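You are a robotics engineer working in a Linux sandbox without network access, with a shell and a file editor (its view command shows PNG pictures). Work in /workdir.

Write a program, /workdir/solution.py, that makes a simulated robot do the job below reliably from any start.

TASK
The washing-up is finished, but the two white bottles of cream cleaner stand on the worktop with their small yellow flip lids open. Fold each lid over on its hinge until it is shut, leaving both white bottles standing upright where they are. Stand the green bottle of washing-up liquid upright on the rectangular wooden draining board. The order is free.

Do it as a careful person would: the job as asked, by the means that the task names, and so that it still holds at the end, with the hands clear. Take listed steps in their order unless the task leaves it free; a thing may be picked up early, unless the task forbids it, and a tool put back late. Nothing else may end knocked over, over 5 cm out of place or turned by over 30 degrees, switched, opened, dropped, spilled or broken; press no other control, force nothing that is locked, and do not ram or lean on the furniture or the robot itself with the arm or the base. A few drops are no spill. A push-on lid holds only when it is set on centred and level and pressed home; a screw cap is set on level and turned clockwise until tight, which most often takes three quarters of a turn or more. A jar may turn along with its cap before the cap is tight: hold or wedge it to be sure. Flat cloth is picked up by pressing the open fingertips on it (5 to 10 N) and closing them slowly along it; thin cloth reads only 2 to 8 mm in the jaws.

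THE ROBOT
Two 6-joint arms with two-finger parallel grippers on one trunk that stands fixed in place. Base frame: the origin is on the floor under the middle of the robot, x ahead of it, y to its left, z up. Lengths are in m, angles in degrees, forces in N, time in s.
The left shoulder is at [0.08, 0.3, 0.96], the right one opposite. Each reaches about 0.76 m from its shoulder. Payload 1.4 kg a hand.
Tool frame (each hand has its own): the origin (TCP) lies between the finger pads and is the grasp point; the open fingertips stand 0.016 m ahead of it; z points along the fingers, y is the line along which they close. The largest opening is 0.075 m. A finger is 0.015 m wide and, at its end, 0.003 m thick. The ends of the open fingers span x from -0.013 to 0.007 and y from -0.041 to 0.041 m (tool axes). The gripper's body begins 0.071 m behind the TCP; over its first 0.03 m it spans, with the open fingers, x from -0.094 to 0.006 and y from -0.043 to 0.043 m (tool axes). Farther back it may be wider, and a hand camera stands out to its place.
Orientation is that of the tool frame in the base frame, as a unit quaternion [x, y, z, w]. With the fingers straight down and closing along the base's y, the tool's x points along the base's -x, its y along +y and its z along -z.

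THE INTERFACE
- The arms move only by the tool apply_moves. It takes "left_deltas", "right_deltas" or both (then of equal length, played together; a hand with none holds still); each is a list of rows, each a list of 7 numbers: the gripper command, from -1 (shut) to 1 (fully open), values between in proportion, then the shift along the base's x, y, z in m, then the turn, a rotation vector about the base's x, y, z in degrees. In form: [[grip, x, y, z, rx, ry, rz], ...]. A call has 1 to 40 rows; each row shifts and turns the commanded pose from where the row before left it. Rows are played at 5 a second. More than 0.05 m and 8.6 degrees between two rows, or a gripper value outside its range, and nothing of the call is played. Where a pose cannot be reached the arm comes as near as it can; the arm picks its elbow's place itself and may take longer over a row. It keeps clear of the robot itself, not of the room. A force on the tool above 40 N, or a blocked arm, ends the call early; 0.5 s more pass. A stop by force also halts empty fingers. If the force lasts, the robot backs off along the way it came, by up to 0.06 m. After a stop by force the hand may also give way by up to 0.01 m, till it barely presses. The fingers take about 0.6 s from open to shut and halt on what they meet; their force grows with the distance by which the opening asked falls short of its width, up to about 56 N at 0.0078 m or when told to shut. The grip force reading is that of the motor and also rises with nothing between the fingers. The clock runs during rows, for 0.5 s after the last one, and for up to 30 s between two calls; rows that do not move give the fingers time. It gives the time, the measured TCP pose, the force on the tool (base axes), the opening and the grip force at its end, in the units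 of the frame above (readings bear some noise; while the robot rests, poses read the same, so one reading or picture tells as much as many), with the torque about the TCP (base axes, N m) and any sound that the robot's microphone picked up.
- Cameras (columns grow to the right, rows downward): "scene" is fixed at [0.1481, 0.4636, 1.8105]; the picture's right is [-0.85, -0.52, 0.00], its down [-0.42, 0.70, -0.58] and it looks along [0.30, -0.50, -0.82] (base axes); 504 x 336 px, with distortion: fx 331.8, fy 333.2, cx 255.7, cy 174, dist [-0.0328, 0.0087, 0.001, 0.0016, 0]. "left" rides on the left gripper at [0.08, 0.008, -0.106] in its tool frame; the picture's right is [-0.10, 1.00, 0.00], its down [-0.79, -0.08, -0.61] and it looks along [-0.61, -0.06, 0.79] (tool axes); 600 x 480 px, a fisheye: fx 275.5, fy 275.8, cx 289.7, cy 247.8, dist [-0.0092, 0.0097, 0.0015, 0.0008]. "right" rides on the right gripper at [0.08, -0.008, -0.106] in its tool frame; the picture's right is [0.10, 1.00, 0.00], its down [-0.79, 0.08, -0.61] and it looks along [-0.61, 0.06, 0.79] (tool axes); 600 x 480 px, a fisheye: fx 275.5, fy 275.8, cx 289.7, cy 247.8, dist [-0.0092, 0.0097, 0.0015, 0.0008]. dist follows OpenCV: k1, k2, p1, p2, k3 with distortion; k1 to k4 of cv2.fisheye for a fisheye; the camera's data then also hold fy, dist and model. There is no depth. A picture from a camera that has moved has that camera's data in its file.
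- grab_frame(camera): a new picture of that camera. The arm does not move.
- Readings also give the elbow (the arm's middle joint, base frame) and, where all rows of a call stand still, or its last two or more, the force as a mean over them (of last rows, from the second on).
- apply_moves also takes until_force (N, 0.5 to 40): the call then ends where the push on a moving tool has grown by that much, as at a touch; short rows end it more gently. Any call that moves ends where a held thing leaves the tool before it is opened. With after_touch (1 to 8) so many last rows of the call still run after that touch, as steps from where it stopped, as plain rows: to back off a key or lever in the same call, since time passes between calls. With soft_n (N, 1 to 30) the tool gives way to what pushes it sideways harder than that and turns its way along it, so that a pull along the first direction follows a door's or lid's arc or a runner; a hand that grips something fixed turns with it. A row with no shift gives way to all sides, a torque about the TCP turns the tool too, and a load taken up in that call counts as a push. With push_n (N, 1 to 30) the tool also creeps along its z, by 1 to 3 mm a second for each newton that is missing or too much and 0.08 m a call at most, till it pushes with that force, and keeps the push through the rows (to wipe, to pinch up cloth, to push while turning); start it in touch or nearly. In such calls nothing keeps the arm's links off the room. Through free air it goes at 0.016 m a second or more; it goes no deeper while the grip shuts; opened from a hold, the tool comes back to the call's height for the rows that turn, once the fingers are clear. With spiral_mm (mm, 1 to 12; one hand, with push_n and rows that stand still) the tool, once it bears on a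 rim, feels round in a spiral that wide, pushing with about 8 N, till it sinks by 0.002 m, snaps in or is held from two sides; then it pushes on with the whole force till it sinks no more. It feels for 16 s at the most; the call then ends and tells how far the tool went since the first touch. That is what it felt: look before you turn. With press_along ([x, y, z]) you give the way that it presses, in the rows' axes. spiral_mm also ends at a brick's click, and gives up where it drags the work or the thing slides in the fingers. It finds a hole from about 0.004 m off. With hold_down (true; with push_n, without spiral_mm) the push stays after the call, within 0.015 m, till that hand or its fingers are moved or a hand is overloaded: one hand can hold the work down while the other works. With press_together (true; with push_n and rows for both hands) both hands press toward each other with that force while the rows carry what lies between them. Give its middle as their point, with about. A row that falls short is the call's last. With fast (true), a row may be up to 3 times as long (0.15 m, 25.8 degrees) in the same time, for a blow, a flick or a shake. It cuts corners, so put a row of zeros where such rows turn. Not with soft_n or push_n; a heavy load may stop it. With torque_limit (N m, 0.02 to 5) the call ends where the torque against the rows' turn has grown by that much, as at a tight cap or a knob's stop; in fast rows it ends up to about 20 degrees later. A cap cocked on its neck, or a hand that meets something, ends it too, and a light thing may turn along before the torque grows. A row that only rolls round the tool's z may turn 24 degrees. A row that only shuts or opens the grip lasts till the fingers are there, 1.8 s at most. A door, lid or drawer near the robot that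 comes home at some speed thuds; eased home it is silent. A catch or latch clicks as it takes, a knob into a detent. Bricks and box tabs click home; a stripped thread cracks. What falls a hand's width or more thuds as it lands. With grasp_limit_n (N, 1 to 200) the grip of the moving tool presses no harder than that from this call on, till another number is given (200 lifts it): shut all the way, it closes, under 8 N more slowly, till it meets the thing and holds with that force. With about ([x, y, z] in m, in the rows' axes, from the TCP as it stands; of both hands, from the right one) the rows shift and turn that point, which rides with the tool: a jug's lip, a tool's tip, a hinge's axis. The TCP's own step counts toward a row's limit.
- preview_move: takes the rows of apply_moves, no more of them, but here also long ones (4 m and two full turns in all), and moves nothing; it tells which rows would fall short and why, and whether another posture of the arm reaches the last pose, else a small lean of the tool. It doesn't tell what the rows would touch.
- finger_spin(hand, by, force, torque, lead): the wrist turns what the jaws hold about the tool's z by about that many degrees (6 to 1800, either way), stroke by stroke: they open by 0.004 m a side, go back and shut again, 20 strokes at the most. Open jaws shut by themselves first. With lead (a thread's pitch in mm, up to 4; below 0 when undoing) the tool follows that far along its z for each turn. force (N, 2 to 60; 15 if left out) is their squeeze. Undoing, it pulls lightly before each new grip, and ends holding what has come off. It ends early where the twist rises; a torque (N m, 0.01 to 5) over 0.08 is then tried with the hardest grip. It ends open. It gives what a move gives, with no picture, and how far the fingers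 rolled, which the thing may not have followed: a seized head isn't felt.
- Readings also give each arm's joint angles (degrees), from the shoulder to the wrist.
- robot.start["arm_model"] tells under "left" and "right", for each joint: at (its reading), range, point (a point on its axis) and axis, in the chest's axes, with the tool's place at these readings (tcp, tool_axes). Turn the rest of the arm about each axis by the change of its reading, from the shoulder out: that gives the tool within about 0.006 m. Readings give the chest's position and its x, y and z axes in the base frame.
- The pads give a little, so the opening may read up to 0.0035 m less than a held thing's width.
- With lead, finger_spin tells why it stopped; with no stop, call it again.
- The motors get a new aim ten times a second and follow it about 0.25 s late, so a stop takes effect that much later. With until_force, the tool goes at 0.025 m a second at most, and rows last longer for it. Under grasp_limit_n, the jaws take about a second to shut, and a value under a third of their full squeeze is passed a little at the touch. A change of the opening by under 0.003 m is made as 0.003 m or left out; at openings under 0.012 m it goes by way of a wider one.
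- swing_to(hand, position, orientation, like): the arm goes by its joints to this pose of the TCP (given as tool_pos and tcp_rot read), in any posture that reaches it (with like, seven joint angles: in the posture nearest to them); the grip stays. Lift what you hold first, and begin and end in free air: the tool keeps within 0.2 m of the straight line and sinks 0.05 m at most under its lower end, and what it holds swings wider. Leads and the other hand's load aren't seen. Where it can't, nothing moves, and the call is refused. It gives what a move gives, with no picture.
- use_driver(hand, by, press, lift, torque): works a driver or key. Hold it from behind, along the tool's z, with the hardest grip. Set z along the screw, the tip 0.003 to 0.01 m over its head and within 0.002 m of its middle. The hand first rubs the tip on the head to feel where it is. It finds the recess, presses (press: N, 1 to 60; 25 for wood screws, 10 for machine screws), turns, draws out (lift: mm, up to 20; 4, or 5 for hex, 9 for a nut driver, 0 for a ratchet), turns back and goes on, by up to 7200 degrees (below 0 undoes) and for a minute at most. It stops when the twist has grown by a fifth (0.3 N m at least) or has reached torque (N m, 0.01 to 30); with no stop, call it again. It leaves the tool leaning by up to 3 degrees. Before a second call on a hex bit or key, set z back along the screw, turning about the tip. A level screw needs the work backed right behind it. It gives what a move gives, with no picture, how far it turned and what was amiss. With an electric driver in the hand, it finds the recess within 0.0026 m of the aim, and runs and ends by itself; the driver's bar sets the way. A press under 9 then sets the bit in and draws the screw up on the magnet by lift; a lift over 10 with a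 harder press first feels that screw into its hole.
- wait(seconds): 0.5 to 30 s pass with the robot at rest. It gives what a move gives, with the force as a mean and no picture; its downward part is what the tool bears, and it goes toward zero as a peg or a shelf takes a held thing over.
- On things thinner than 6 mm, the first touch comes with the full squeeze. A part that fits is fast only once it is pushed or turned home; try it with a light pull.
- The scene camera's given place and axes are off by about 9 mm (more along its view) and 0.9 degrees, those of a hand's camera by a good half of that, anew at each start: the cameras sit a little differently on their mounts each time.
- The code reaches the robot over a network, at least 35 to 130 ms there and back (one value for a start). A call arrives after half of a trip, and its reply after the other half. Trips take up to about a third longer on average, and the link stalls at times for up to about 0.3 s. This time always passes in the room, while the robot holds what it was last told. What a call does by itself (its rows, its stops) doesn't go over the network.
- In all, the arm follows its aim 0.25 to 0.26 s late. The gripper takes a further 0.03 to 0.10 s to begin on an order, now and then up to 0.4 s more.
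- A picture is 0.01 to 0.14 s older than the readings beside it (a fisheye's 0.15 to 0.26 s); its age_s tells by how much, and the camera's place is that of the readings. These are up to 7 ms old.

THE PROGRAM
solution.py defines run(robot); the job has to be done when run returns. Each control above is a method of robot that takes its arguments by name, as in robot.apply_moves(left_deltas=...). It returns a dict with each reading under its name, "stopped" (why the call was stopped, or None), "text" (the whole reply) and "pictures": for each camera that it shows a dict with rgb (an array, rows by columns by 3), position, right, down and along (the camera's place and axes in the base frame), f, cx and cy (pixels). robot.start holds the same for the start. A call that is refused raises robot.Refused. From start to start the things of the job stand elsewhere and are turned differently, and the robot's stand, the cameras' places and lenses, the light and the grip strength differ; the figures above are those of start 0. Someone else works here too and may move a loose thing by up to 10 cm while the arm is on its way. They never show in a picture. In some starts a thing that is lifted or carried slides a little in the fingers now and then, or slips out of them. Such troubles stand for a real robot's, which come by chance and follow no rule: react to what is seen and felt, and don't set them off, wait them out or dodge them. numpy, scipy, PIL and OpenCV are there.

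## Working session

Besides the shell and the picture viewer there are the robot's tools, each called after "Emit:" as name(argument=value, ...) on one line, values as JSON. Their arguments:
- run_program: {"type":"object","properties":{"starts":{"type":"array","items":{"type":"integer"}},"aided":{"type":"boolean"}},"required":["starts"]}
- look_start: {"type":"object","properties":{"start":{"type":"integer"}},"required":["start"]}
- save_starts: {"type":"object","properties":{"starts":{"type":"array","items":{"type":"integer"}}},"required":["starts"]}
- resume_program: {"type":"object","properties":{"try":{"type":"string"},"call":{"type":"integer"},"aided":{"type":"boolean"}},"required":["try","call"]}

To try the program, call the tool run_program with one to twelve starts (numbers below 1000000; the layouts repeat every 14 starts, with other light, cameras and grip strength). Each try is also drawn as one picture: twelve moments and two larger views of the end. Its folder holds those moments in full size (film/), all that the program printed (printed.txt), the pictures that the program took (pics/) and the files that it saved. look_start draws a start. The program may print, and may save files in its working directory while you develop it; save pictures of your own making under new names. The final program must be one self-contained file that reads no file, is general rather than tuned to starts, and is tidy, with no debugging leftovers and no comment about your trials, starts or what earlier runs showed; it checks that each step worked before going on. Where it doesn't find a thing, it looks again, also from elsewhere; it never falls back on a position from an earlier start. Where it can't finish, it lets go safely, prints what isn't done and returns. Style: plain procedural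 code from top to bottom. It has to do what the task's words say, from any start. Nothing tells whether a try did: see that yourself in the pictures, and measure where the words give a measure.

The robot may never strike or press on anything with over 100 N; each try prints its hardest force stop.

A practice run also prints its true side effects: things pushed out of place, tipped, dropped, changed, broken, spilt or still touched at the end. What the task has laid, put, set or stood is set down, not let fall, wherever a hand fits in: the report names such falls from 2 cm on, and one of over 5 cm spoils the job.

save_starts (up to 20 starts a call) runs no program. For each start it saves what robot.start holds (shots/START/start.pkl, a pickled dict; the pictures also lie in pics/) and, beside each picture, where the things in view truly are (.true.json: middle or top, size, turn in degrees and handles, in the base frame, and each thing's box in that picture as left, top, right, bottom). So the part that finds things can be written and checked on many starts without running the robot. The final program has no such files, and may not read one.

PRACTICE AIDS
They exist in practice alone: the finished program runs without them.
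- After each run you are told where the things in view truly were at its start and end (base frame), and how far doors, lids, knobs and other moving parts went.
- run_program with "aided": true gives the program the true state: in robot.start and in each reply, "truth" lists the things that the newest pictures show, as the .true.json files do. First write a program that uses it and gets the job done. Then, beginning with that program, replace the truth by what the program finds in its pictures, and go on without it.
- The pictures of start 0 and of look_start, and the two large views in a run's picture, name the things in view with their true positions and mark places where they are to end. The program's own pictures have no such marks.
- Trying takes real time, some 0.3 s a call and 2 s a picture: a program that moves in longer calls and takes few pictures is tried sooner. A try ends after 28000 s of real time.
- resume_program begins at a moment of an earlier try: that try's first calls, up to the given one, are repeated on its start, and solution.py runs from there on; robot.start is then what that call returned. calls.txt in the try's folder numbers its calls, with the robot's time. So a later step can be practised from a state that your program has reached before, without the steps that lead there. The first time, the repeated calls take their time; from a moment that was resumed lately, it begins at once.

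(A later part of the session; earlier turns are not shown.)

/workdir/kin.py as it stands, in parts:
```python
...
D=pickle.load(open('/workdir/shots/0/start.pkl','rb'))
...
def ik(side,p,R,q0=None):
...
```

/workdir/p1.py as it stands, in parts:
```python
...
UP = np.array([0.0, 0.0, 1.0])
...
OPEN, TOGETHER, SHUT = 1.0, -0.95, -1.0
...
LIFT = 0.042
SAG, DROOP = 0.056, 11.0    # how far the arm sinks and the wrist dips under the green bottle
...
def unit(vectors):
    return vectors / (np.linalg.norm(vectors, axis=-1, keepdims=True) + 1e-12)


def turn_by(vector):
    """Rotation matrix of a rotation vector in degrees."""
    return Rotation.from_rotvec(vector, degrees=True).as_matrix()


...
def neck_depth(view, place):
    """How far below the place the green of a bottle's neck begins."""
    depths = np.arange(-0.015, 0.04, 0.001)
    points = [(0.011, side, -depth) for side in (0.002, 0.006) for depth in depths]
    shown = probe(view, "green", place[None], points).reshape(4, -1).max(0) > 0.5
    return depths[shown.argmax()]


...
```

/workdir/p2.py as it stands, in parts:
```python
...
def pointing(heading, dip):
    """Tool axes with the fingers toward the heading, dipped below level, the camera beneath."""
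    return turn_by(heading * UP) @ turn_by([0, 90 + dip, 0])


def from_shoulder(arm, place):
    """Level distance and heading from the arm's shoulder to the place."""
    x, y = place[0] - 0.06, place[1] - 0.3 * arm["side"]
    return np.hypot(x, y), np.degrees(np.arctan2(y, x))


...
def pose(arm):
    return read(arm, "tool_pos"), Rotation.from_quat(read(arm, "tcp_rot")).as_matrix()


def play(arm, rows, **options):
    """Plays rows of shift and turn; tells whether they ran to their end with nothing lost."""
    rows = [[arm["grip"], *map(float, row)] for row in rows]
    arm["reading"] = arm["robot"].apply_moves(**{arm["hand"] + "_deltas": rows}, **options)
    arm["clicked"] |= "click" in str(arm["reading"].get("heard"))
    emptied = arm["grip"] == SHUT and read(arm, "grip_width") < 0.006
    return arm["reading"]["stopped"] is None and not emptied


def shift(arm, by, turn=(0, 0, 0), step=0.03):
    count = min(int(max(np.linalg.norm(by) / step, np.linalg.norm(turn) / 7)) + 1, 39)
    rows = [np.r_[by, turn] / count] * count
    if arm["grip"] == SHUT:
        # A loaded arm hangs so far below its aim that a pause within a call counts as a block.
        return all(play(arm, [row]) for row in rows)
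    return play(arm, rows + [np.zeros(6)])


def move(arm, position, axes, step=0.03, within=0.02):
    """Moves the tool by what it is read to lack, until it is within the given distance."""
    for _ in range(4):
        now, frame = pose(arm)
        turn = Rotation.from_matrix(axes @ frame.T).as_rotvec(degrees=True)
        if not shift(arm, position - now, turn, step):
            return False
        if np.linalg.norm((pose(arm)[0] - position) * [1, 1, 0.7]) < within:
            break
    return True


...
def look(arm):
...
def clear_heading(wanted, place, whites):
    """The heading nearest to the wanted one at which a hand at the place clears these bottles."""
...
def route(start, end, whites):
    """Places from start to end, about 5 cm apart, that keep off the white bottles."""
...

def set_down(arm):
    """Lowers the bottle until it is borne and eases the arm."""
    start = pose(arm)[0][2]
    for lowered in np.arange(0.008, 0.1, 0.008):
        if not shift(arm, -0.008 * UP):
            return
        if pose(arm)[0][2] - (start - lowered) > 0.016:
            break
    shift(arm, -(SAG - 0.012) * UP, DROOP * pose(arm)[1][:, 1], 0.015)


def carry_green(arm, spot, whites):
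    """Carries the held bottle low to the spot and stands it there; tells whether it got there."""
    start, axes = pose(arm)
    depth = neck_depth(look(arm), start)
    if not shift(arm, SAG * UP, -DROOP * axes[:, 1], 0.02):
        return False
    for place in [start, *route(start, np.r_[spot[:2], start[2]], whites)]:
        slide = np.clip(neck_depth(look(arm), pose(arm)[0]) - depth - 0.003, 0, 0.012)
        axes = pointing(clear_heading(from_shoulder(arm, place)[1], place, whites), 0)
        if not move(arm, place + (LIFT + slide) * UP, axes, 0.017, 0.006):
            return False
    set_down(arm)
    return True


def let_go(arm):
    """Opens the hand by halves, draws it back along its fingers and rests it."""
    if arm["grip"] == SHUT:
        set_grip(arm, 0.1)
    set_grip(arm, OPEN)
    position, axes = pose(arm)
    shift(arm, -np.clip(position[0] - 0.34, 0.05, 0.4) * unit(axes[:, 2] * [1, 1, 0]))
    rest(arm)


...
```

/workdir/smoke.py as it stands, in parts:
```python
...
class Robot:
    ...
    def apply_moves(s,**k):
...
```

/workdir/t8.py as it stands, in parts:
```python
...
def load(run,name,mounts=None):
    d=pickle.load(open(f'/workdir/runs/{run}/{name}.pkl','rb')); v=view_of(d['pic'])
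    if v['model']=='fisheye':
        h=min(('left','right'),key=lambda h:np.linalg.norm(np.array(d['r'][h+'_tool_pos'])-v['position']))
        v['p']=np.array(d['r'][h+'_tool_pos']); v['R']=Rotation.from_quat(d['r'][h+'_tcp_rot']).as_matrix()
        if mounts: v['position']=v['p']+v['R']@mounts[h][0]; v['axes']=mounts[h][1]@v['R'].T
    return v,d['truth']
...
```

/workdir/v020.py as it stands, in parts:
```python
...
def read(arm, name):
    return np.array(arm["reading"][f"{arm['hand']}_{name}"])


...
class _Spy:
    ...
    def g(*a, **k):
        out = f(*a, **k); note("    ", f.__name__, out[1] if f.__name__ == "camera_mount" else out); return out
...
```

```bash
cd /workdir && sed -n '21p;37p' runs/021_start14/calls.txt | cut -c1-400; ls runs/021_start14 | grep -v pkl; cat > t23.py <<'EOF'
import re,sys,glob,numpy as np
from scipy.spatial.transform import Rotation as Ro
def gaps(run):
    L=open(f'runs/{run}/log.txt').read().split('\n'); cmd=np.array([0.3083,-0.2998,0.8849]); out=[]; prev=None; pt=0
    for l in L:
        m=re.match(r' *(\d+) t(\S+) r n(\d+) g(\S+) d\[(.*?)\] r\[(.*?)\] -> \[(.*?)\] y(\S+) d(\S+)',l)
        if not m: continue
        d=np.array(m.group(5).split(),float)/1000*(0 if 'TAP' in l else 1); p=np.array(m.group(7).split(),float); cmd=cmd+d; b='blocked' in l; t=float(m.group(2))
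        if m.group(4)=='-1.00' and prev is not None: out.append((int(m.group(1)),int(m.group(3)),np.round(d*1000).astype(int),np.linalg.norm(cmd-prev)*1000,np.linalg.norm(cmd-d-prev)*1000,t-pt,b))
        if 'stopped' in l: cmd=(prev if b else p).copy()
        prev=p; pt=t
    return out
if __name__=='__main__':
  for run in sys.argv[1:]:
    print(run,' '.join('%d:%.0f>%.0f%s'%(k,g0,g,'(%.1fs)***'%dt if b else '') for k,n,d,g,g0,dt,b in gaps(run)))
EOF
python3 t23.py 021_start14 021_start18 021_start16 021_start26
```

```text
21 30.3 s apply_moves
37 40.4 s apply_moves
calls.txt
film
film.png
log.txt
pics
printed.txt
solution.py
021_start14 21:5>5 23:4>19 24:18>37 25:36>55 27:54>67 28:64>77 29:65>78 30:65>77 32:64>64 33:57>58 34:64>65 35:64>63 37:66>68(1.4s)*** 57:10>10 59:10>21 60:20>38 61:38>56(1.3s)*** 80:3>3 82:2>18 83:17>36 84:36>54(1.2s)*** 105:7>7 107:7>13 108:12>31 109:30>49 111:48>61 112:60>73 113:63>76 114:62>77 116:68>69 117:56>59 118:61>64 119:61>54 121:62>62 122:60>61 123:59>59 125:60>60 126:61>61 127:62>63 129:64>65 130:65>66 131:65>66 133:66>67 134:66>66 135:67>68 136:71>63 137:74>66 138:67>59 139:59>51 140:51>36 141:37>23 142:23>10
021_start18 21:5>5 23:5>22 24:22>41 25:40>59 27:54>66 28:67>79 29:68>80 30:67>80 32:66>67 33:58>61 34:65>67 36:64>66 37:64>66 38:66>67 40:66>70 41:63>66 42:64>68 44:65>66 45:66>67 46:67>68 48:67>70 49:67>70 50:68>70 51:68>60(1.5s)***
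021_start16 23:6>6 25:5>14 26:14>32 27:31>50 29:49>62 30:62>75 31:68>81 32:66>83 34:67>67 35:56>57 36:62>63 37:60>55 39:62>65 40:60>62 41:62>64 43:61>61 44:62>62 45:62>62 47:62>64 48:63>65 49:63>65 51:64>65 52:65>66 53:66>66 54:65>57 55:62>55 56:64>56 57:56>48 58:47>32 59:33>18 60:20>6
021_start26 21:54>54 23:54>59 24:59>69 25:68>81 27:79>88 28:82>91 29:81>91 31:83>87 32:81>86 33:85>90 35:84>88 36:85>89 37:86>89 39:86>90 40:85>88 41:86>90 43:86>89 44:85>88 45:84>87 47:81>83 48:81>83 49:82>83 51:82>86 52:82>85 53:83>87 55:84>87 56:84>87 57:84>87 58:85>79 59:81>75 60:85>78 61:80>74 62:75>69 63:69>61 64:61>55 65:55>53
```

```bash
cd /workdir && grep -l blocked runs/0{05,06,07,08,09,10,11,14}_*/*.txt; grep -h -B3 blocked runs/009_start1/printed.txt runs/009_start1/log.txt 2>/dev/null | cut -c1-260 | head -12; echo; grep -h -B2 blocked runs/007_start1/printed.txt runs/007_start1/log.txt 2>/dev/null | cut -c1-260 | head -8; cat kin.py | head -50
```

```text
runs/007_start1/printed.txt
runs/008_start1/printed.txt
runs/009_start1/printed.txt
runs/010_start1/printed.txt
     dq [ 0.1 -0.1  0.   1.  -0.6 -0.1  0.5] e [ 0.7 -0.  -0. ] [-2.17, -0.45, 14.41] [-0.08, -0.25, 0.09]
press 17 [ 8.7 -0.4 13. ] F [-0.2, 0.8, 17.4] lid 4.1 [0.53, 0.17, 1.107] tilt 0  
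     dq [ 0.1 -0.2  0.   1.3 -1.1  0.   0.6] e [-0.5  0.1 -0. ] [-0.04, 0.36, 17.82] [-0.11, -0.19, 0.15]
press 19 [ 8.9 -2.2 20.3] F [-1.8, -0.1, -0.5] lid 5.3 [0.53, 0.17, 1.107] tilt 0 stopped in row 4 (left hand): the arm was blocked (hand on something outside); the commanded pose is now the measured one 
--
chest position: [-0.0001, -0.0002, 0.9599]
chest axes: [[1.0, -0.0001, 0.0], [0.0001, 1.0, 0.0], [0.0, 0.0, 1.0]]
stops so far: 1
stopped in row 4 (left hand): the arm was blocked (hand on something outside); the commanded pose is now the measured one

press 6 [ 6.4  0.1 10.7] F [0.0, -0.3, 6.1] lid 4.7 [0.53, 0.17, 1.107] tilt 0  
     dq [-0.2 -0.8  0.   2.  -1.6 -0.3 -0.4] e [-0.8  0.3 -0. ] [0.93, -0.61, 6.11] []
press 8 [ 9.1 -1.8 16.5] F [-1.2, 0.8, -1.1] lid 5.3 [0.53, 0.17, 1.107] tilt 0 stopped in row 4 (left hand): the arm was blocked (hand on something outside); the commanded pose is now the measured one 
--
left_w ... hest axes: [[1.0, 0.0, 0.0], [0.0, 1.0, 0.0], [0.0, 0.0, 1.0]]
stops so far: 1
stopped in row 4 (left hand): the arm was blocked (hand on something outside); the commanded pose is now the measured one
import numpy as np, pickle
from scipy.spatial.transform import Rotation as Rot
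from scipy.optimize import least_squares
D=pickle.load(open('/workdir/shots/0/start.pkl','rb'))
CH=np.array([0,0,0.96])
def fk(side,q,model=None):
    m=(model or D['arm_model'])[side]
    R=np.eye(3); t=np.zeros(3); pts=[]
    for i in range(7):
        p=np.array(m['point'][i]); a=np.array(m['axis'][i])
        pts.append(R@p+t+CH)
        if not a.any(): continue
        Ri=Rot.from_rotvec(a/np.linalg.norm(a)*np.radians(q[i]-m['at'][i])).as_matrix()
        t=R@(p-Ri@p)+t; R=R@Ri
    return R@np.array(m['tcp'])+t+CH, R@np.array(m['tool_axes']).T, pts
def ori(yaw,dip,roll=0):
    # tool z points at azimuth yaw, dip degrees below level
    R0=np.array([[0,0,1],[0,1,0],[-1,0,0]],float)
    return Rot.from_euler('ZY',[yaw,dip],degrees=True).as_matrix()@R0@Rot.from_euler('z',roll,degrees=True).as_matrix()
def ik(side,p,R,q0=None):
    m=D['arm_model'][side]; idx=[0,1,3,4,5,6]
    lo=np.array([m['range'][i][0] for i in idx]); hi=np.array([m['range'][i][1] for i in idx])
    def full(x):
        q=np.zeros(7); q[idx]=x; return q
    def f(x):
        P,Q,_=fk(side,full(x))
        return np.r_[P-p,0.2*Rot.from_matrix(Q@R.T).as_rotvec()]
    r=least_squares(f,np.array([0,0,110,20,90,0.]) if q0 is None else np.array(q0)[idx],bounds=(lo,hi))
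    return full(r.x),np.linalg.norm(r.fun)
if __name__=='__main__':
    np.set_printoptions(precision=3,suppress=True,linewidth=150)
    for dip in (0,15,25,35,45,60,75,90):
        for z in (1.0,1.1,1.2,1.3):
            ok=[x for x in np.arange(0.1,0.9,0.02) if ik('right',np.array([x,-0.3,z]),ori(0,dip))[1]<5e-4]
            print(dip,z,(round(min(ok),2),round(max(ok),2)) if ok else None,end='   ')
        print()
```

```bash
cd /workdir && cat > e12.py <<'EOF'

def run(robot):
    arm=dict(robot=robot,hand="right",side=-1,reading=robot.start,grip=SHUT,mount_share=1,clicked=False)
    f=open("log.txt","w")
    def do(tag,rows,**o):
        t=arm["reading"]["time"]; p0,R0=pose(arm); q0=read(arm,"joint angles"); ok=play(arm,rows,**o); p,R=pose(arm)
        print(tag,len(rows),"dt %.2f"%(arm["reading"]["time"]-t),np.round((p-p0)*1000,1),"z %.3f dip %.1f"%(p[2],-np.degrees(np.arcsin(R[2,2]))),np.round(read(arm,"joint angles")-q0,1)[[1,3,4]],(arm["reading"]["stopped"] or "")[:45],file=f,flush=True)
        if not ok:
            r=np.r_[SAG*UP,-DROOP*R[:,1]]/2
            play(arm,[r,r]); p,R=pose(arm); print("   bear z %.3f dip %.1f"%(p[2],-np.degrees(np.arcsin(R[2,2]))),arm["reading"]["stopped"],file=f,flush=True)
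        return ok
    Z=np.zeros(6); X=np.array([0.001,0,0,0,0,0]); U=np.array([0,0,0.001,0,0,0]); P=np.array([0,0,0,0,1.,0])
    do("zero",[Z]); do("zero",[Z]*3)
    do("x-14",[-14*X]); do("zero",[Z]*6)
    do("up10",[10*U]); do("zero",[Z]); do("zero",[Z]*6)
    do("down10",[-10*U]); do("zero",[Z]); do("zero",[Z]*6)
    do("up10",[10*U]); do("fastzero",[Z]*6,fast=True)
    do("up10",[10*U]); do("softzero",[Z]*6,soft_n=30)
    do("down10",[-10*U]); do("x-3",[-3*X]); do("x3",[3*X]); do("x14",[14*X]); do("x-14",[-14*X])
EOF
cat p1.py p2.py e12.py > solution.py
```

```text
(no output)
```

Emit:
resume_program(try="021_start14", call=36)

```text
start 14: the program ran to its end; ended at 64 s after 22 calls; force stops 0; side effects: washing up liquid is still touched; picture: runs/022_start14/film.png
truly, at the start (base frame, m): cream cleaner flip lid middle [0.517, 0.148, 1.122], turned to 120.0 degrees (shut 0.0, open 150.0); second cream cleaner flip lid middle [0.497, -0.052, 1.122], turned to 120.0 degrees (shut 0.0, open 150.0); washing-up liquid middle [0.523, -0.231, 1.012], turned 124.0 degrees; draining board middle [0.75, -0.112, 0.91], turned -90.0 degrees; cream cleaner middle [0.55, 0.148, 1.003], turned 90.0 degrees; end top drawer middle [0.61, -0.377, 0.735], slid to 0.0 (shut 0.0, open 0.4); cream cleaner middle [0.53, -0.052, 1.003], turned 90.0 degrees
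truly, at the end (base frame, m): cream cleaner flip lid middle [0.517, 0.148, 1.122], turned to 120.0 degrees (shut 0.0, open 150.0); second cream cleaner flip lid middle [0.497, -0.052, 1.122], turned to 120.0 degrees (shut 0.0, open 150.0); washing-up liquid middle [0.562, -0.224, 1.014], turned 123.0 degrees; draining board middle [0.75, -0.112, 0.91], turned -90.0 degrees; cream cleaner middle [0.53, -0.052, 1.003], turned 90.0 degrees; pastry brush middle [0.751, -0.045, 1.05], turned -67.0 degrees; wooden spatula middle [0.702, -0.005, 1.056], turned 164.0 degrees; enamel jug middle [0.706, -0.032, 1.02], turned -148.0 degrees; wooden spoon middle [0.755, 0.019, 1.06], turned 63.0 degrees; cream cleaner middle [0.55, 0.148, 1.003], turned 90.0 degrees; end top drawer middle [0.61, -0.377, 0.735], slid to 0.0 (shut 0.0, open 0.4); fork middle [0.809, 0.142, 0.977], turned 153.0 degrees; fork middle [0.774, 0.153, 0.992], turned 68.0 degrees; soup spoon middle [0.836, 0.114, 0.991], turned -144.0 degrees; worktop light switch middle [0.984, -0.4, 1.081], turned to 10.0 degrees (shut -10.0, open 10.0)
truly, parts that move: cream cleaner flip lid turns from 0 (shut) to 150 (open) degrees: 120 at the start, 120 to 120 on the way, 120 at the end; second cream cleaner flip lid turns from 0 (shut) to 150 (open) degrees: 120 at the start, 120 to 120 on the way, 120 at the end; end top drawer slides from 0 (shut) to 400 (open) mm: 0 at the start, 0 to 0 on the way, 0 at the end; worktop light switch turns from -10 (shut) to 10 (open) degrees: 10 at the start, 10 to 10 on the way, 10 at the end
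```

```bash
cd /workdir && cat runs/022_start14/log.txt
```

```text
zero 1 dt 0.80 [0.  0.1 0.1] z 1.171 dip 0.3 [0. 0. 0.] 
zero 3 dt 1.20 [0.  0.  0.1] z 1.171 dip 0.3 [0. 0. 0.] 
x-14 1 dt 0.80 [-7.2  1.6  0.1] z 1.171 dip 0.3 [-1.4  1.3  0.2] 
zero 6 dt 2.20 [ -3.9  -0.8 -40.7] z 1.130 dip 8.0 [0.9 1.  5.7] stopped in row 6 (right hand): the arm was bl
   bear z 1.164 dip -0.0 None
up10 1 dt 0.80 [0.4 0.6 5.5] z 1.170 dip 0.2 [ 0.1 -1.5  1.6] 
zero 1 dt 1.20 [ -4.1  -0.7 -39.5] z 1.130 dip 7.7 [0.9 1.1 5.6] stopped in row 1 (right hand): the arm was bl
   bear z 1.161 dip 0.3 None
zero 6 dt 2.30 [ -3.3  -1.2 -31.5] z 1.130 dip 6.3 [0.6 0.8 4.6] stopped in row 6 (right hand): the arm was bl
   bear z 1.130 dip 5.0 stopped in row 2 (right hand): the arm was blocked; the commanded pose is now the measured one
down10 1 dt 0.80 [0.6 0.2 0.1] z 1.130 dip 3.3 [-0.1  1.5 -3.1] 
zero 1 dt 0.80 [ 0.  -0.1  0. ] z 1.130 dip 3.3 [0. 0. 0.] 
zero 6 dt 1.70 [0. 0. 0.] z 1.130 dip 3.3 [0.  0.1 0. ] 
up10 1 dt 0.80 [0.  0.4 0.1] z 1.130 dip 3.7 [ 0.1 -0.5  0.9] 
fastzero 6 dt 1.80 [ 0.  -0.4  0.2] z 1.130 dip 3.7 [ 0.  -0.1  0. ] 
up10 1 dt 0.70 [-0.9 -0.1  0. ] z 1.130 dip 5.6 [ 0.  -1.7  3.6] 
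softzero 6 dt 1.80 [0. 0. 0.] z 1.130 dip 5.6 [0. 0. 0.] 
down10 1 dt 0.80 [ 0.1  0.5 -0.4] z 1.130 dip 5.3 [ 0.   0.4 -0.7] 
x-3 1 dt 0.70 [-0.7  0.2  0.1] z 1.130 dip 5.1 [-0.2  0.2 -0.2] 
x3 1 dt 0.80 [ 0.3 -0.4 -0.3] z 1.129 dip 5.1 [ 0.1  0.  -0.1] 
x14 1 dt 0.70 [12.5  0.8  0.1] z 1.129 dip 4.9 [ 2.7 -2.5 -0.4] 
x-14 1 dt 0.80 [-5.2  0.4  0.8] z 1.130 dip 4.0 [-1.3  1.9 -1.4] 
```

```bash
cd /workdir && cat > e12.py <<'EOF'

import pickle
def run(robot):
    arm=dict(robot=robot,hand="right",side=-1,reading=robot.start,grip=SHUT,mount_share=1,clicked=False)
    rng=np.random.default_rng(0); D=[]; cmd=None
    def do(rows):
        nonlocal cmd
        p0,R0=pose(arm); q0=read(arm,"joint angles"); t=arm["reading"]["time"]; ok=play(arm,rows)
        zero=not np.any(rows)
        if cmd is not None:
            for r in rows: cmd=(cmd[0]+r[:3],turn_by(r[3:])@cmd[1])
        D.append(dict(ok=ok,zero=zero,cmd=cmd,before=(p0,R0,q0),after=(*pose(arm),read(arm,"joint angles")),dt=arm["reading"]["time"]-t,n=len(rows),F=read(arm,"wrist_force"),T=read(arm,"ft_torque")))
        if not ok:
            cmd=(p0,R0) if zero else None
            r=np.r_[(SAG+0.004)*UP,-DROOP*R0[:,1]]/2
            do([r,r]) if len(D)<400 and (len(D)<3 or D[-2]["ok"] or D[-3]["ok"]) else None
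        return ok
    for i in range(70):
        p,R=pose(arm)
        goal=np.array([0.55,-0.226,1.165])+rng.uniform(-1,1,3)*[0.015,0.008,0.01]; A=pointing(8,rng.uniform(-2,2))
        r=np.r_[goal-p,Rotation.from_matrix(A@R.T).as_rotvec(degrees=True)]
        k=2 if np.linalg.norm(r[:3])>0.04 or np.linalg.norm(r[3:])>8 else 1
        if do([r/k]*k): do([np.zeros(6)]*2)
    pickle.dump(D,open("D.pkl","wb"))
EOF
cat p1.py p2.py e12.py > solution.py
```

```text
(no output)
```

Emit:
resume_program(try="021_start14", call=36)

```text
start 14: the program crashed; ended at 103 s after 57 calls; force stops 0; side effects: none; picture: runs/023_start14/film.png
truly, at the start (base frame, m): cream cleaner flip lid middle [0.517, 0.148, 1.122], turned to 120.0 degrees (shut 0.0, open 150.0); second cream cleaner flip lid middle [0.497, -0.052, 1.122], turned to 120.0 degrees (shut 0.0, open 150.0); washing-up liquid middle [0.523, -0.231, 1.012], turned 124.0 degrees; draining board middle [0.75, -0.112, 0.91], turned -90.0 degrees; cream cleaner middle [0.55, 0.148, 1.003], turned 90.0 degrees; end top drawer middle [0.61, -0.377, 0.735], slid to 0.0 (shut 0.0, open 0.4); cream cleaner middle [0.53, -0.052, 1.003], turned 90.0 degrees
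truly, at the end (base frame, m): cream cleaner flip lid middle [0.517, 0.148, 1.122], turned to 120.0 degrees (shut 0.0, open 150.0); second cream cleaner flip lid middle [0.497, -0.052, 1.122], turned to 120.0 degrees (shut 0.0, open 150.0); washing-up liquid middle [0.525, -0.223, 1.013], turned 123.0 degrees; draining board middle [0.75, -0.112, 0.91], turned -90.0 degrees; cream cleaner middle [0.53, -0.052, 1.003], turned 90.0 degrees; pastry brush middle [0.751, -0.045, 1.05], turned -67.0 degrees; wooden spatula middle [0.702, -0.005, 1.056], turned 164.0 degrees; cream cleaner middle [0.55, 0.148, 1.003], turned 90.0 degrees; enamel jug middle [0.706, -0.032, 1.02], turned -148.0 degrees; microwave timer middle [0.558, -0.403, 1.573], turned to 0.0 degrees (shut 0.0, open 280.0); wooden spoon middle [0.755, 0.019, 1.06], turned 63.0 degrees; microwave door middle [0.574, -0.18, 1.639], turned to 0.0 degrees (shut 0.0, open 95.0); microwave power dial middle [0.558, -0.403, 1.653], turned to 180.0 degrees (shut 0.0, open 180.0)
truly, parts that move: cream cleaner flip lid turns from 0 (shut) to 150 (open) degrees: 120 at the start, 120 to 120 on the way, 120 at the end; second cream cleaner flip lid turns from 0 (shut) to 150 (open) degrees: 120 at the start, 120 to 120 on the way, 120 at the end; end top drawer slides from 0 (shut) to 400 (open) mm: 0 at the start, 0 to 0 on the way, 0 at the end; worktop light switch turns from -10 (shut) to 10 (open) degrees: 10 at the start, 10 to 10 on the way, 10 at the end; microwave timer turns from 0 (shut) to 280 (open) degrees: 0 at the start, 0 to 0 on the way, 0 at the end; microwave door turns from 0 (shut) to 95 (open) degrees: 0 at the start, 0 to 0 on the way, 0 at the end; microwave power dial turns from 0 (shut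) to 180 (open) degrees: 180 at the start, 180 to 180 on the way, 180 at the end
Traceback (most recent call last):
  File "solution.py", line 662, in run
    if do([r/k]*k): do([np.zeros(6)]*2)
       ~~^^^^^^^^^
  File "solution.py", line 647, in do
    p0,R0=pose(arm); q0=read(arm,"joint angles"); t=arm["reading"]["time"]; ok=play(arm,rows)
                                                                               ~~~~^^^^^^^^^^
  File "solution.py", line 369, in play
    arm["reading"] = arm["robot"].apply_moves(**{arm["hand"] + "_deltas": rows}, **options)
                     ~~~~~~~~~~~~~~~~~~~~~~~~^^^^^^^^^^^^^^^^^^^^^^^^^^^^^^^^^^^^^^^^^^^^^^
Refused: row 1 steps farther than a row can; nothing moved
```

```bash
cd /workdir && cat > t24.py <<'EOF'
from kin import *
import sys
np.set_printoptions(precision=1,suppress=True,linewidth=150)
Dd=pickle.load(open(f'runs/{sys.argv[1]}/D.pkl','rb'))
print(''.join(('z' if d['zero'] else 'm') if d['ok'] else ('Z' if d['zero'] else 'M') for d in Dd))
rows=[]
for d in Dd:
    if d['cmd'] is None or (not d['ok'] and not d['zero']): continue
    p,R,q=d['before'] if not d['ok'] else d['after']
    qm,_=ik('right',p,R,q); qc,_=ik('right',*d['cmd'],q); g=(d['cmd'][0]-p)*1000
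    rows.append((np.linalg.norm(g),'%s%s gap %.1f %s ang %.1f dq %s'%('z' if d['zero'] else 'm',' ' if d['ok'] else '*',np.linalg.norm(g),g,np.degrees(Rot.from_matrix(d['cmd'][1]@R.T).magnitude()),(qc-qm)[[0,1,3,4,5]]),d['zero']))
print('\n'.join(r[1] for r in sorted(rows) if r[2]))
EOF
python3 t24.py 023_start14
```

```text
Traceback (most recent call last):
  File "/workdir/t24.py", line 4, in <module>
    Dd=pickle.load(open(f'runs/{sys.argv[1]}/D.pkl','rb'))
                   ~~~~^^^^^^^^^^^^^^^^^^^^^^^^^^^^^^^^^^
FileNotFoundError: [Errno 2] No such file or directory: 'runs/023_start14/D.pkl'
```

```bash
cd /workdir && python3 - <<'EOF'
s=open('e12.py').read()
s=s.replace('''        k=2 if np.linalg.norm(r[:3])>0.04 or np.linalg.norm(r[3:])>8 else 1
''','''        k=int(max(np.linalg.norm(r[:3])/0.04,np.linalg.norm(r[3:])/8))+1
        if read(arm,"grip_width")<0.02: print("lost",i); break
''').replace('''        if not ok:
''','''        pickle.dump(D,open("D.pkl","wb"))
        if not ok and read(arm,"grip_width")>0.02:
''')
open('e12.py','w').write(s)
EOF
cat p1.py p2.py e12.py > solution.py
```

```text
(no output)
```

Emit:
resume_program(try="021_start14", call=36)

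```text
start 14: the program ran to its end; ended at 252 s after 186 calls; force stops 0; side effects: washing up liquid is still touched; picture: runs/024_start14/film.png
truly, at the start (base frame, m): cream cleaner flip lid middle [0.517, 0.148, 1.122], turned to 120.0 degrees (shut 0.0, open 150.0); second cream cleaner flip lid middle [0.497, -0.052, 1.122], turned to 120.0 degrees (shut 0.0, open 150.0); washing-up liquid middle [0.523, -0.231, 1.012], turned 124.0 degrees; draining board middle [0.75, -0.112, 0.91], turned -90.0 degrees; cream cleaner middle [0.55, 0.148, 1.003], turned 90.0 degrees; end top drawer middle [0.61, -0.377, 0.735], slid to 0.0 (shut 0.0, open 0.4); cream cleaner middle [0.53, -0.052, 1.003], turned 90.0 degrees
truly, at the end (base frame, m): cream cleaner flip lid middle [0.517, 0.148, 1.122], turned to 120.0 degrees (shut 0.0, open 150.0); second cream cleaner flip lid middle [0.497, -0.052, 1.122], turned to 120.0 degrees (shut 0.0, open 150.0); washing-up liquid middle [0.537, -0.226, 1.069], turned 125.0 degrees; draining board middle [0.75, -0.112, 0.91], turned -90.0 degrees; cream cleaner middle [0.53, -0.052, 1.003], turned 90.0 degrees; pastry brush middle [0.751, -0.045, 1.05], turned -67.0 degrees; wooden spatula middle [0.702, -0.005, 1.056], turned 164.0 degrees; enamel jug middle [0.706, -0.032, 1.02], turned -148.0 degrees; wooden spoon middle [0.755, 0.019, 1.06], turned 63.0 degrees; cream cleaner middle [0.55, 0.148, 1.003], turned 90.0 degrees; microwave timer middle [0.558, -0.403, 1.573], turned to 0.0 degrees (shut 0.0, open 280.0)
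truly, parts that move: cream cleaner flip lid turns from 0 (shut) to 150 (open) degrees: 120 at the start, 120 to 120 on the way, 120 at the end; second cream cleaner flip lid turns from 0 (shut) to 150 (open) degrees: 120 at the start, 120 to 120 on the way, 120 at the end; end top drawer slides from 0 (shut) to 400 (open) mm: 0 at the start, 0 to 0 on the way, 0 at the end; worktop light switch turns from -10 (shut) to 10 (open) degrees: 10 at the start, 10 to 10 on the way, 10 at the end; microwave timer turns from 0 (shut) to 280 (open) degrees: 0 at the start, 0 to 0 on the way, 0 at the end
```

```bash
cd /workdir && cat runs/024_start14/printed.txt; python3 t24.py 024_start14
```

```text
MMmmZmMMMMmzmzmzMMMmZMMmzMmmZMMmzmzMmmZMmMmmZmMMMmzmZMmmZMMmzmZmmZmMMMmzMMMmzmzmZMmmZMMMmzmzmZMmmZMMmzMMMmzmZMMmzmzmZmMMmMMmmZMmmZmmZMMmzMmmzMmmZmmzMmmzmZMmmZmMmMMmmzMMMmzmzmZmmzmZMmmzmz
z  gap 55.2 [-1.6 -1.1 55.2] ang 9.4 dq [-0.3 -1.  -2.5 -5.9 -0.4]
z  gap 62.2 [-8.1  1.2 61.6] ang 11.1 dq [ 0.5 -2.4 -1.1 -7.5  0.5]
z* gap 68.0 [-5.6 -1.6 67.7] ang 11.0 dq [-0.2 -2.3 -2.7 -5.9 -0.2]
z* gap 69.0 [-7.1 -2.7 68.5] ang 11.1 dq [-0.3 -2.4 -2.7 -6.  -0.1]
z* gap 71.3 [-8.1  0.6 70.8] ang 12.0 dq [ 0.4 -2.8 -2.1 -7.1  0.4]
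```

```bash
cd /workdir && python3 - <<'EOF'
s=open('p2.py').read()
old=s[s.index('def play('):s.index('def move(')]
new='''def play(arm, rows, **options):
    """Plays rows of shift and turn; tells whether they ran to their end."""
    rows = [[arm["grip"], *map(float, row)] for row in rows]
    arm["reading"] = arm["robot"].apply_moves(**{arm["hand"] + "_deltas": rows}, **options)
    arm["clicked"] |= "click" in str(arm["reading"].get("heard"))
    return arm["reading"]["stopped"] is None


def holding(arm):
    return arm["grip"] == SHUT and read(arm, "grip_width") > 0.006


def sag(arm):
    """The shift and turn by which the soft arm gives way under the green bottle."""
    return np.r_[-SAG * UP, DROOP * pose(arm)[1][:, 1]]


def shift(arm, by, step=0.03):
    """Shifts and turns the aim; tells whether that went through with nothing lost."""
    count = min(int(max(np.linalg.norm(by[:3]) / step, np.linalg.norm(by[3:]) / 7)) + 1, 37)
    rows = [by / count] * count + [np.zeros(6)]
    if not holding(arm):
        return play(arm, rows)
    # A loaded arm hangs so far below its aim that it would count as blocked when the call ends,
    # so between calls the joints' friction is left to bear a share of the load.
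    return play(arm, [-sag(arm) / 4, *rows, sag(arm) / 4]) and holding(arm)


'''
s=s.replace(old,new)
s=s.replace("if not shift(arm, position - now, turn, step):","if not shift(arm, np.r_[position - now, turn], step):")
old=s[s.index('def set_down('):s.index('def let_go(')]
new='''def set_down(arm):
    """Lowers the bottle until it is borne and eases the arm."""
    start = pose(arm)[0][2]
    for lowered in np.arange(0.008, 0.1, 0.008):
        if not play(arm, [np.r_[-0.008 * UP, 0, 0, 0]]):
            return
        if pose(arm)[0][2] - (start - lowered) > 0.014:
            break
    play(arm, [np.r_[-0.008 * UP, 0.2 * sag(arm)[3:]]] * 4)


def carry_green(arm, spot, whites):
    """Carries the held bottle low to the spot and stands it there; tells whether it got there."""
    start = pose(arm)[0]
    depth, borne = neck_depth(look(arm), start), False
    for place in [start, *route(start, np.r_[spot[:2], start[2]], whites)]:
        slide = np.clip(neck_depth(look(arm), pose(arm)[0]) - depth - 0.003, 0, 0.012)
        axes = pointing(clear_heading(from_shoulder(arm, place)[1], place, whites), 0)
        for _ in range(4):
            # A stop sets the aim back to the tool, so the load has to be taken up anew.
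            borne = ((borne or shift(arm, -0.75 * sag(arm), 0.015))
                     and move(arm, place + (LIFT + slide) * UP, axes, 0.012, 0.006))
            if borne or not holding(arm):
                break
        if not borne:
            return False
    set_down(arm)
    return True


'''
s=s.replace(old,new)
s=s.replace('''    shift(arm, -np.clip(position[0] - 0.34, 0.05, 0.4) * unit(axes[:, 2] * [1, 1, 0]))
''','''    back = np.clip(position[0] - 0.34, 0.05, 0.4) * unit(axes[:, 2] * [-1, -1, 0])
    shift(arm, np.r_[back, 0, 0, 0])
''')
open('p2.py','w').write(s)
EOF
grep -n "shift(" p2.py; cat p1.py p2.py dbg.py > solution.py; cp solution.py v021.py; OMP_NUM_THREADS=1 python3 smoke.py
```

```text
41:def shift(arm, by, step=0.03):
57:        if not shift(arm, np.r_[position - now, turn], step):
178:            borne = ((borne or shift(arm, -0.75 * sag(arm), 0.015))
195:    shift(arm, np.r_[back, 0, 0, 0])
r8 s9 l10 r12 r14 r16 r18 r20 r25 r25 r25 r27 r29 r31 r33 r35 r48 s49 l50 r52 l55 l57 l65 l71 r75 r77 r85 r91 
smoke done 71 moves
```

Emit:
run_program(starts=[14,28,29,31,33,37], aided=true)

```text
start 14: the program ran to its end; ended at 592 s after 411 calls; force stops 0; side effects: none; picture: runs/025_start14/film.png
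truly, at the start (base frame, m): cream cleaner flip lid middle [0.517, 0.148, 1.122], turned to 120.0 degrees (shut 0.0, open 150.0); second cream cleaner flip lid middle [0.497, -0.052, 1.122], turned to 120.0 degrees (shut 0.0, open 150.0); washing-up liquid middle [0.523, -0.231, 1.012], turned 124.0 degrees; draining board middle [0.75, -0.112, 0.91], turned -90.0 degrees; cream cleaner middle [0.55, 0.148, 1.003], turned 90.0 degrees; end top drawer middle [0.61, -0.377, 0.735], slid to 0.0 (shut 0.0, open 0.4); cream cleaner middle [0.53, -0.052, 1.003], turned 90.0 degrees
truly, at the end (base frame, m): cream cleaner flip lid middle [0.55, 0.148, 1.11], turned to 0.0 degrees (shut 0.0, open 150.0); second cream cleaner flip lid middle [0.531, -0.052, 1.11], turned to -0.0 degrees (shut 0.0, open 150.0); washing-up liquid middle [0.556, -0.22, 1.013], turned 111.0 degrees; draining board middle [0.75, -0.112, 0.91], turned -90.0 degrees; cream cleaner middle [0.55, 0.148, 1.003], turned 90.0 degrees; cream cleaner middle [0.53, -0.052, 1.003], turned 90.0 degrees
truly, parts that move: cream cleaner flip lid turns from 0 (shut) to 150 (open) degrees: 120 at the start, 0 to 120 on the way, 0 at the end; second cream cleaner flip lid turns from 0 (shut) to 150 (open) degrees: 120 at the start, -0 to 120 on the way, -0 at the end; end top drawer slides from 0 (shut) to 400 (open) mm: 0 at the start, 0 to 0 on the way, 0 at the end; microwave timer turns from 0 (shut) to 280 (open) degrees: 0 at the start, 0 to 0 on the way, 0 at the end; microwave door turns from 0 (shut) to 95 (open) degrees: 0 at the start, 0 to 0 on the way, 0 at the end; worktop light switch turns from -10 (shut) to 10 (open) degrees: 10 at the start, 10 to 10 on the way, 10 at the end
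Not done: the green bottle does not stand on the draining board.

start 28: the program ran to its end; ended at 297 s after 221 calls; force stops 0; side effects: washing up liquid tipped; picture: runs/025_start28/film.png
truly, at the start (base frame, m): cream cleaner flip lid middle [0.517, 0.148, 1.122], turned to 120.0 degrees (shut 0.0, open 150.0); second cream cleaner flip lid middle [0.497, -0.052, 1.122], turned to 120.0 degrees (shut 0.0, open 150.0); washing-up liquid middle [0.523, -0.231, 1.012], turned 124.0 degrees; draining board middle [0.75, -0.112, 0.91], turned -90.0 degrees; cream cleaner middle [0.55, 0.148, 1.003], turned 90.0 degrees; end top drawer middle [0.61, -0.377, 0.735], slid to 0.0 (shut 0.0, open 0.4); cream cleaner middle [0.53, -0.052, 1.003], turned 90.0 degrees
truly, at the end (base frame, m): cream cleaner flip lid middle [0.55, 0.148, 1.11], turned to 0.0 degrees (shut 0.0, open 150.0); second cream cleaner flip lid middle [0.53, -0.052, 1.11], turned to -0.0 degrees (shut 0.0, open 150.0); washing-up liquid middle [0.485, -0.34, 0.925], turned -121.0 degrees; draining board middle [0.75, -0.112, 0.91], turned -90.0 degrees; cream cleaner middle [0.55, 0.148, 1.003], turned 90.0 degrees; cream cleaner middle [0.53, -0.052, 1.003], turned 90.0 degrees
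truly, parts that move: cream cleaner flip lid turns from 0 (shut) to 150 (open) degrees: 120 at the start, 0 to 120 on the way, 0 at the end; second cream cleaner flip lid turns from 0 (shut) to 150 (open) degrees: 120 at the start, -0 to 120 on the way, -0 at the end; end top drawer slides from 0 (shut) to 400 (open) mm: 0 at the start, 0 to 0 on the way, 0 at the end; worktop light switch turns from -10 (shut) to 10 (open) degrees: 10 at the start, 10 to 10 on the way, 10 at the end
Not done: the green bottle does not stand on the draining board.

start 29: the program ran to its end; ended at 158 s after 125 calls; force stops 0; side effects: none; picture: runs/025_start29/film.png
truly, at the start (base frame, m): cream cleaner flip lid middle [0.517, 0.17, 1.122], turned to 120.0 degrees (shut 0.0, open 150.0); second cream cleaner flip lid middle [0.497, -0.03, 1.122], turned to 120.0 degrees (shut 0.0, open 150.0); washing-up liquid middle [0.498, -0.241, 1.012], turned 124.0 degrees; draining board middle [0.75, -0.09, 0.91], turned -90.0 degrees; cream cleaner middle [0.55, 0.17, 1.003], turned 90.0 degrees; end top drawer middle [0.61, -0.277, 0.735], slid to 0.0 (shut 0.0, open 0.4); cream cleaner middle [0.53, -0.03, 1.003], turned 90.0 degrees; sink cupboard right door middle [0.423, 0.198, 0.481], turned to 0.0 degrees (shut 0.0, open 100.0)
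truly, at the end (base frame, m): cream cleaner flip lid middle [0.55, 0.17, 1.11], turned to -0.0 degrees (shut 0.0, open 150.0); second cream cleaner flip lid middle [0.53, -0.03, 1.11], turned to 0.0 degrees (shut 0.0, open 150.0); washing-up liquid middle [0.7, -0.164, 1.032], turned 127.0 degrees; draining board middle [0.75, -0.09, 0.91], turned -90.0 degrees; cream cleaner middle [0.55, 0.17, 1.003], turned 90.0 degrees; magnetic card middle [0.457, -0.598, 1.13], turned -180.0 degrees; cream cleaner middle [0.53, -0.03, 1.003], turned 90.0 degrees; magnetic note pad middle [0.476, -0.598, 1.291], turned -180.0 degrees; magnetic card middle [0.541, -0.598, 1.135], turned 180.0 degrees
truly, parts that move: cream cleaner flip lid turns from 0 (shut) to 150 (open) degrees: 120 at the start, -0 to 120 on the way, -0 at the end; second cream cleaner flip lid turns from 0 (shut) to 150 (open) degrees: 120 at the start, 0 to 120 on the way, 0 at the end; end top drawer slides from 0 (shut) to 400 (open) mm: 0 at the start, 0 to 0 on the way, 0 at the end; sink cupboard right door turns from 0 (shut) to 100 (open) degrees: 0 at the start, 0 to 0 on the way, 0 at the end; microwave timer turns from 0 (shut) to 280 (open) degrees: 0 at the start, 0 to 0 on the way, 0 at the end; worktop light switch turns from -10 (shut) to 10 (open) degrees: 10 at the start, 10 to 10 on the way, 10 at the end

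start 31: the program ran to its end; ended at 136 s after 100 calls; force stops 0; side effects: none; picture: runs/025_start31/film.png
truly, at the start (base frame, m): cream cleaner flip lid middle [0.517, 0.264, 1.122], turned to 120.0 degrees (shut 0.0, open 150.0); second cream cleaner flip lid middle [0.497, 0.064, 1.122], turned to 120.0 degrees (shut 0.0, open 150.0); washing-up liquid middle [0.521, -0.265, 1.012], turned -9.0 degrees; draining board middle [0.75, 0.004, 0.91], turned -90.0 degrees; cream cleaner middle [0.55, 0.264, 1.003], turned 90.0 degrees; magnetic card middle [0.457, -0.398, 1.13], turned -180.0 degrees; cream cleaner middle [0.53, 0.064, 1.003], turned 90.0 degrees; magnetic card middle [0.541, -0.398, 1.135], turned 180.0 degrees; end top drawer middle [0.61, -0.077, 0.735], slid to 0.0 (shut 0.0, open 0.4); sink cupboard right door middle [0.423, 0.398, 0.481], turned to 0.0 degrees (shut 0.0, open 100.0)
truly, at the end (base frame, m): cream cleaner flip lid middle [0.55, 0.264, 1.11], turned to 0.0 degrees (shut 0.0, open 150.0); second cream cleaner flip lid middle [0.53, 0.064, 1.11], turned to 0.0 degrees (shut 0.0, open 150.0); washing-up liquid middle [0.731, -0.119, 1.033], turned 0.0 degrees; draining board middle [0.75, 0.004, 0.91], turned -90.0 degrees; magnetic card middle [0.457, -0.398, 1.13], turned -180.0 degrees; magnetic note pad middle [0.476, -0.398, 1.291], turned -180.0 degrees; magnetic card middle [0.541, -0.398, 1.135], turned 180.0 degrees; cream cleaner middle [0.55, 0.264, 1.003], turned 90.0 degrees; magnetic card middle [0.445, -0.398, 1.425], turned -180.0 degrees; cream cleaner middle [0.53, 0.064, 1.003], turned 90.0 degrees; magnetic landscape picture middle [0.618, -0.398, 1.274], turned -180.0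 degrees; magnetic card middle [0.458, -0.398, 1.506], turned -180.0 degrees
truly, parts that move: cream cleaner flip lid turns from 0 (shut) to 150 (open) degrees: 120 at the start, 0 to 120 on the way, 0 at the end; second cream cleaner flip lid turns from 0 (shut) to 150 (open) degrees: 120 at the start, 0 to 120 on the way, 0 at the end; end top drawer slides from 0 (shut) to 400 (open) mm: 0 at the start, 0 to 0 on the way, 0 at the end; sink cupboard right door turns from 0 (shut) to 100 (open) degrees: 0 at the start, 0 to 0 on the way, 0 at the end

start 33: the program ran to its end; ended at 130 s after 99 calls; force stops 0; side effects: none; picture: runs/025_start33/film.png
truly, at the start (base frame, m): cream cleaner flip lid middle [0.517, 0.141, 1.122], turned to 120.0 degrees (shut 0.0, open 150.0); second cream cleaner flip lid middle [0.497, -0.059, 1.122], turned to 120.0 degrees (shut 0.0, open 150.0); washing-up liquid middle [0.506, -0.163, 1.012], turned -82.0 degrees; draining board middle [0.75, -0.119, 0.91], turned -90.0 degrees; cream cleaner middle [0.55, 0.141, 1.003], turned 90.0 degrees; cream cleaner middle [0.53, -0.059, 1.003], turned 90.0 degrees; end top drawer middle [0.61, -0.177, 0.735], slid to 0.0 (shut 0.0, open 0.4); sink cupboard right door middle [0.423, 0.298, 0.481], turned to 0.0 degrees (shut 0.0, open 100.0)
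truly, at the end (base frame, m): cream cleaner flip lid middle [0.55, 0.141, 1.11], turned to -0.0 degrees (shut 0.0, open 150.0); second cream cleaner flip lid middle [0.53, -0.059, 1.11], turned to -0.0 degrees (shut 0.0, open 150.0); washing-up liquid middle [0.735, -0.223, 1.033], turned -93.0 degrees; draining board middle [0.75, -0.119, 0.91], turned -90.0 degrees; magnetic card middle [0.457, -0.498, 1.13], turned -180.0 degrees; magnetic note pad middle [0.476, -0.498, 1.291], turned -180.0 degrees; cream cleaner middle [0.55, 0.141, 1.003], turned 90.0 degrees; magnetic card middle [0.541, -0.498, 1.135], turned 180.0 degrees; cream cleaner middle [0.53, -0.059, 1.003], turned 90.0 degrees; magnetic card middle [0.445, -0.498, 1.425], turned -180.0 degrees; magnetic landscape picture middle [0.618, -0.498, 1.274], turned -180.0 degrees
truly, parts that move: cream cleaner flip lid turns from 0 (shut) to 150 (open) degrees: 120 at the start, -0 to 120 on the way, -0 at the end; second cream cleaner flip lid turns from 0 (shut) to 150 (open) degrees: 120 at the start, -0 to 120 on the way, -0 at the end; end top drawer slides from 0 (shut) to 400 (open) mm: 0 at the start, 0 to 0 on the way, 0 at the end; sink cupboard right door turns from 0 (shut) to 100 (open) degrees: 0 at the start, 0 to 0 on the way, 0 at the end; worktop light switch turns from -10 (shut) to 10 (open) degrees: 10 at the start, 10 to 10 on the way, 10 at the end; microwave timer turns from 0 (shut) to 280 (open) degrees: 0 at the start, 0 to 0 on the way, 0 at the end

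start 37: the program ran to its end; ended at 120 s after 93 calls; force stops 0; side effects: none; picture: runs/025_start37/film.png
truly, at the start (base frame, m): cream cleaner flip lid middle [0.467, 0.1, 1.122], turned to 120.0 degrees (shut 0.0, open 150.0); second cream cleaner flip lid middle [0.447, -0.1, 1.122], turned to 120.0 degrees (shut 0.0, open 150.0); washing-up liquid middle [0.455, -0.308, 1.013], turned -20.0 degrees; draining board middle [0.7, -0.16, 0.91], turned -90.0 degrees; cream cleaner middle [0.48, -0.1, 1.003], turned 90.0 degrees; magnetic card middle [0.407, -0.498, 1.13], turned -180.0 degrees; magnetic card middle [0.491, -0.498, 1.135], turned 180.0 degrees; cream cleaner middle [0.5, 0.1, 1.003], turned 90.0 degrees; magnetic note pad middle [0.426, -0.498, 1.291], turned -180.0 degrees; magnetic card middle [0.652, -0.498, 1.121], turned 180.0 degrees; wooden spatula middle [0.652, -0.053, 1.056], turned 164.0 degrees; magnetic landscape picture middle [0.568, -0.498, 1.274], turned -180.0 degrees; end top drawer middle [0.56, -0.177, 0.735], slid to 0.0 (shut 0.0, open 0.4); enamel jug middle [0.656, -0.08, 1.02], turned -148.0 degrees; pastry brush middle [0.701, -0.093, 1.05], turned -67.0 degrees; wooden spoon middle [0.705, -0.029, 1.06], turned 63.0 degrees
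truly, at the end (base frame, m): cream cleaner flip lid middle [0.5, 0.1, 1.11], turned to 0.0 degrees (shut 0.0, open 150.0); second cream cleaner flip lid middle [0.48, -0.1, 1.11], turned to 0.0 degrees (shut 0.0, open 150.0); washing-up liquid middle [0.683, -0.246, 1.033], turned -14.0 degrees; draining board middle [0.7, -0.16, 0.91], turned -90.0 degrees; magnetic card middle [0.407, -0.498, 1.13], turned -180.0 degrees; magnetic card middle [0.491, -0.498, 1.135], turned 180.0 degrees; magnetic note pad middle [0.426, -0.498, 1.291], turned -180.0 degrees; cream cleaner middle [0.48, -0.1, 1.003], turned 90.0 degrees; cream cleaner middle [0.5, 0.1, 1.003], turned 90.0 degrees; magnetic card middle [0.395, -0.498, 1.425], turned -180.0 degrees; magnetic landscape picture middle [0.568, -0.498, 1.274], turned -180.0 degrees; magnetic card middle [0.652, -0.498, 1.121], turned 180.0 degrees
truly, parts that move: cream cleaner flip lid turns from 0 (shut) to 150 (open) degrees: 120 at the start, 0 to 120 on the way, 0 at the end; second cream cleaner flip lid turns from 0 (shut) to 150 (open) degrees: 120 at the start, 0 to 120 on the way, 0 at the end; end top drawer slides from 0 (shut) to 400 (open) mm: 0 at the start, 0 to 0 on the way, 0 at the end; worktop light switch turns from -10 (shut) to 10 (open) degrees: 10 at the start, 10 to 10 on the way, 10 at the end; microwave timer turns from 0 (shut) to 280 (open) degrees: 0 at the start, 0 to 0 on the way, 0 at the end
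```

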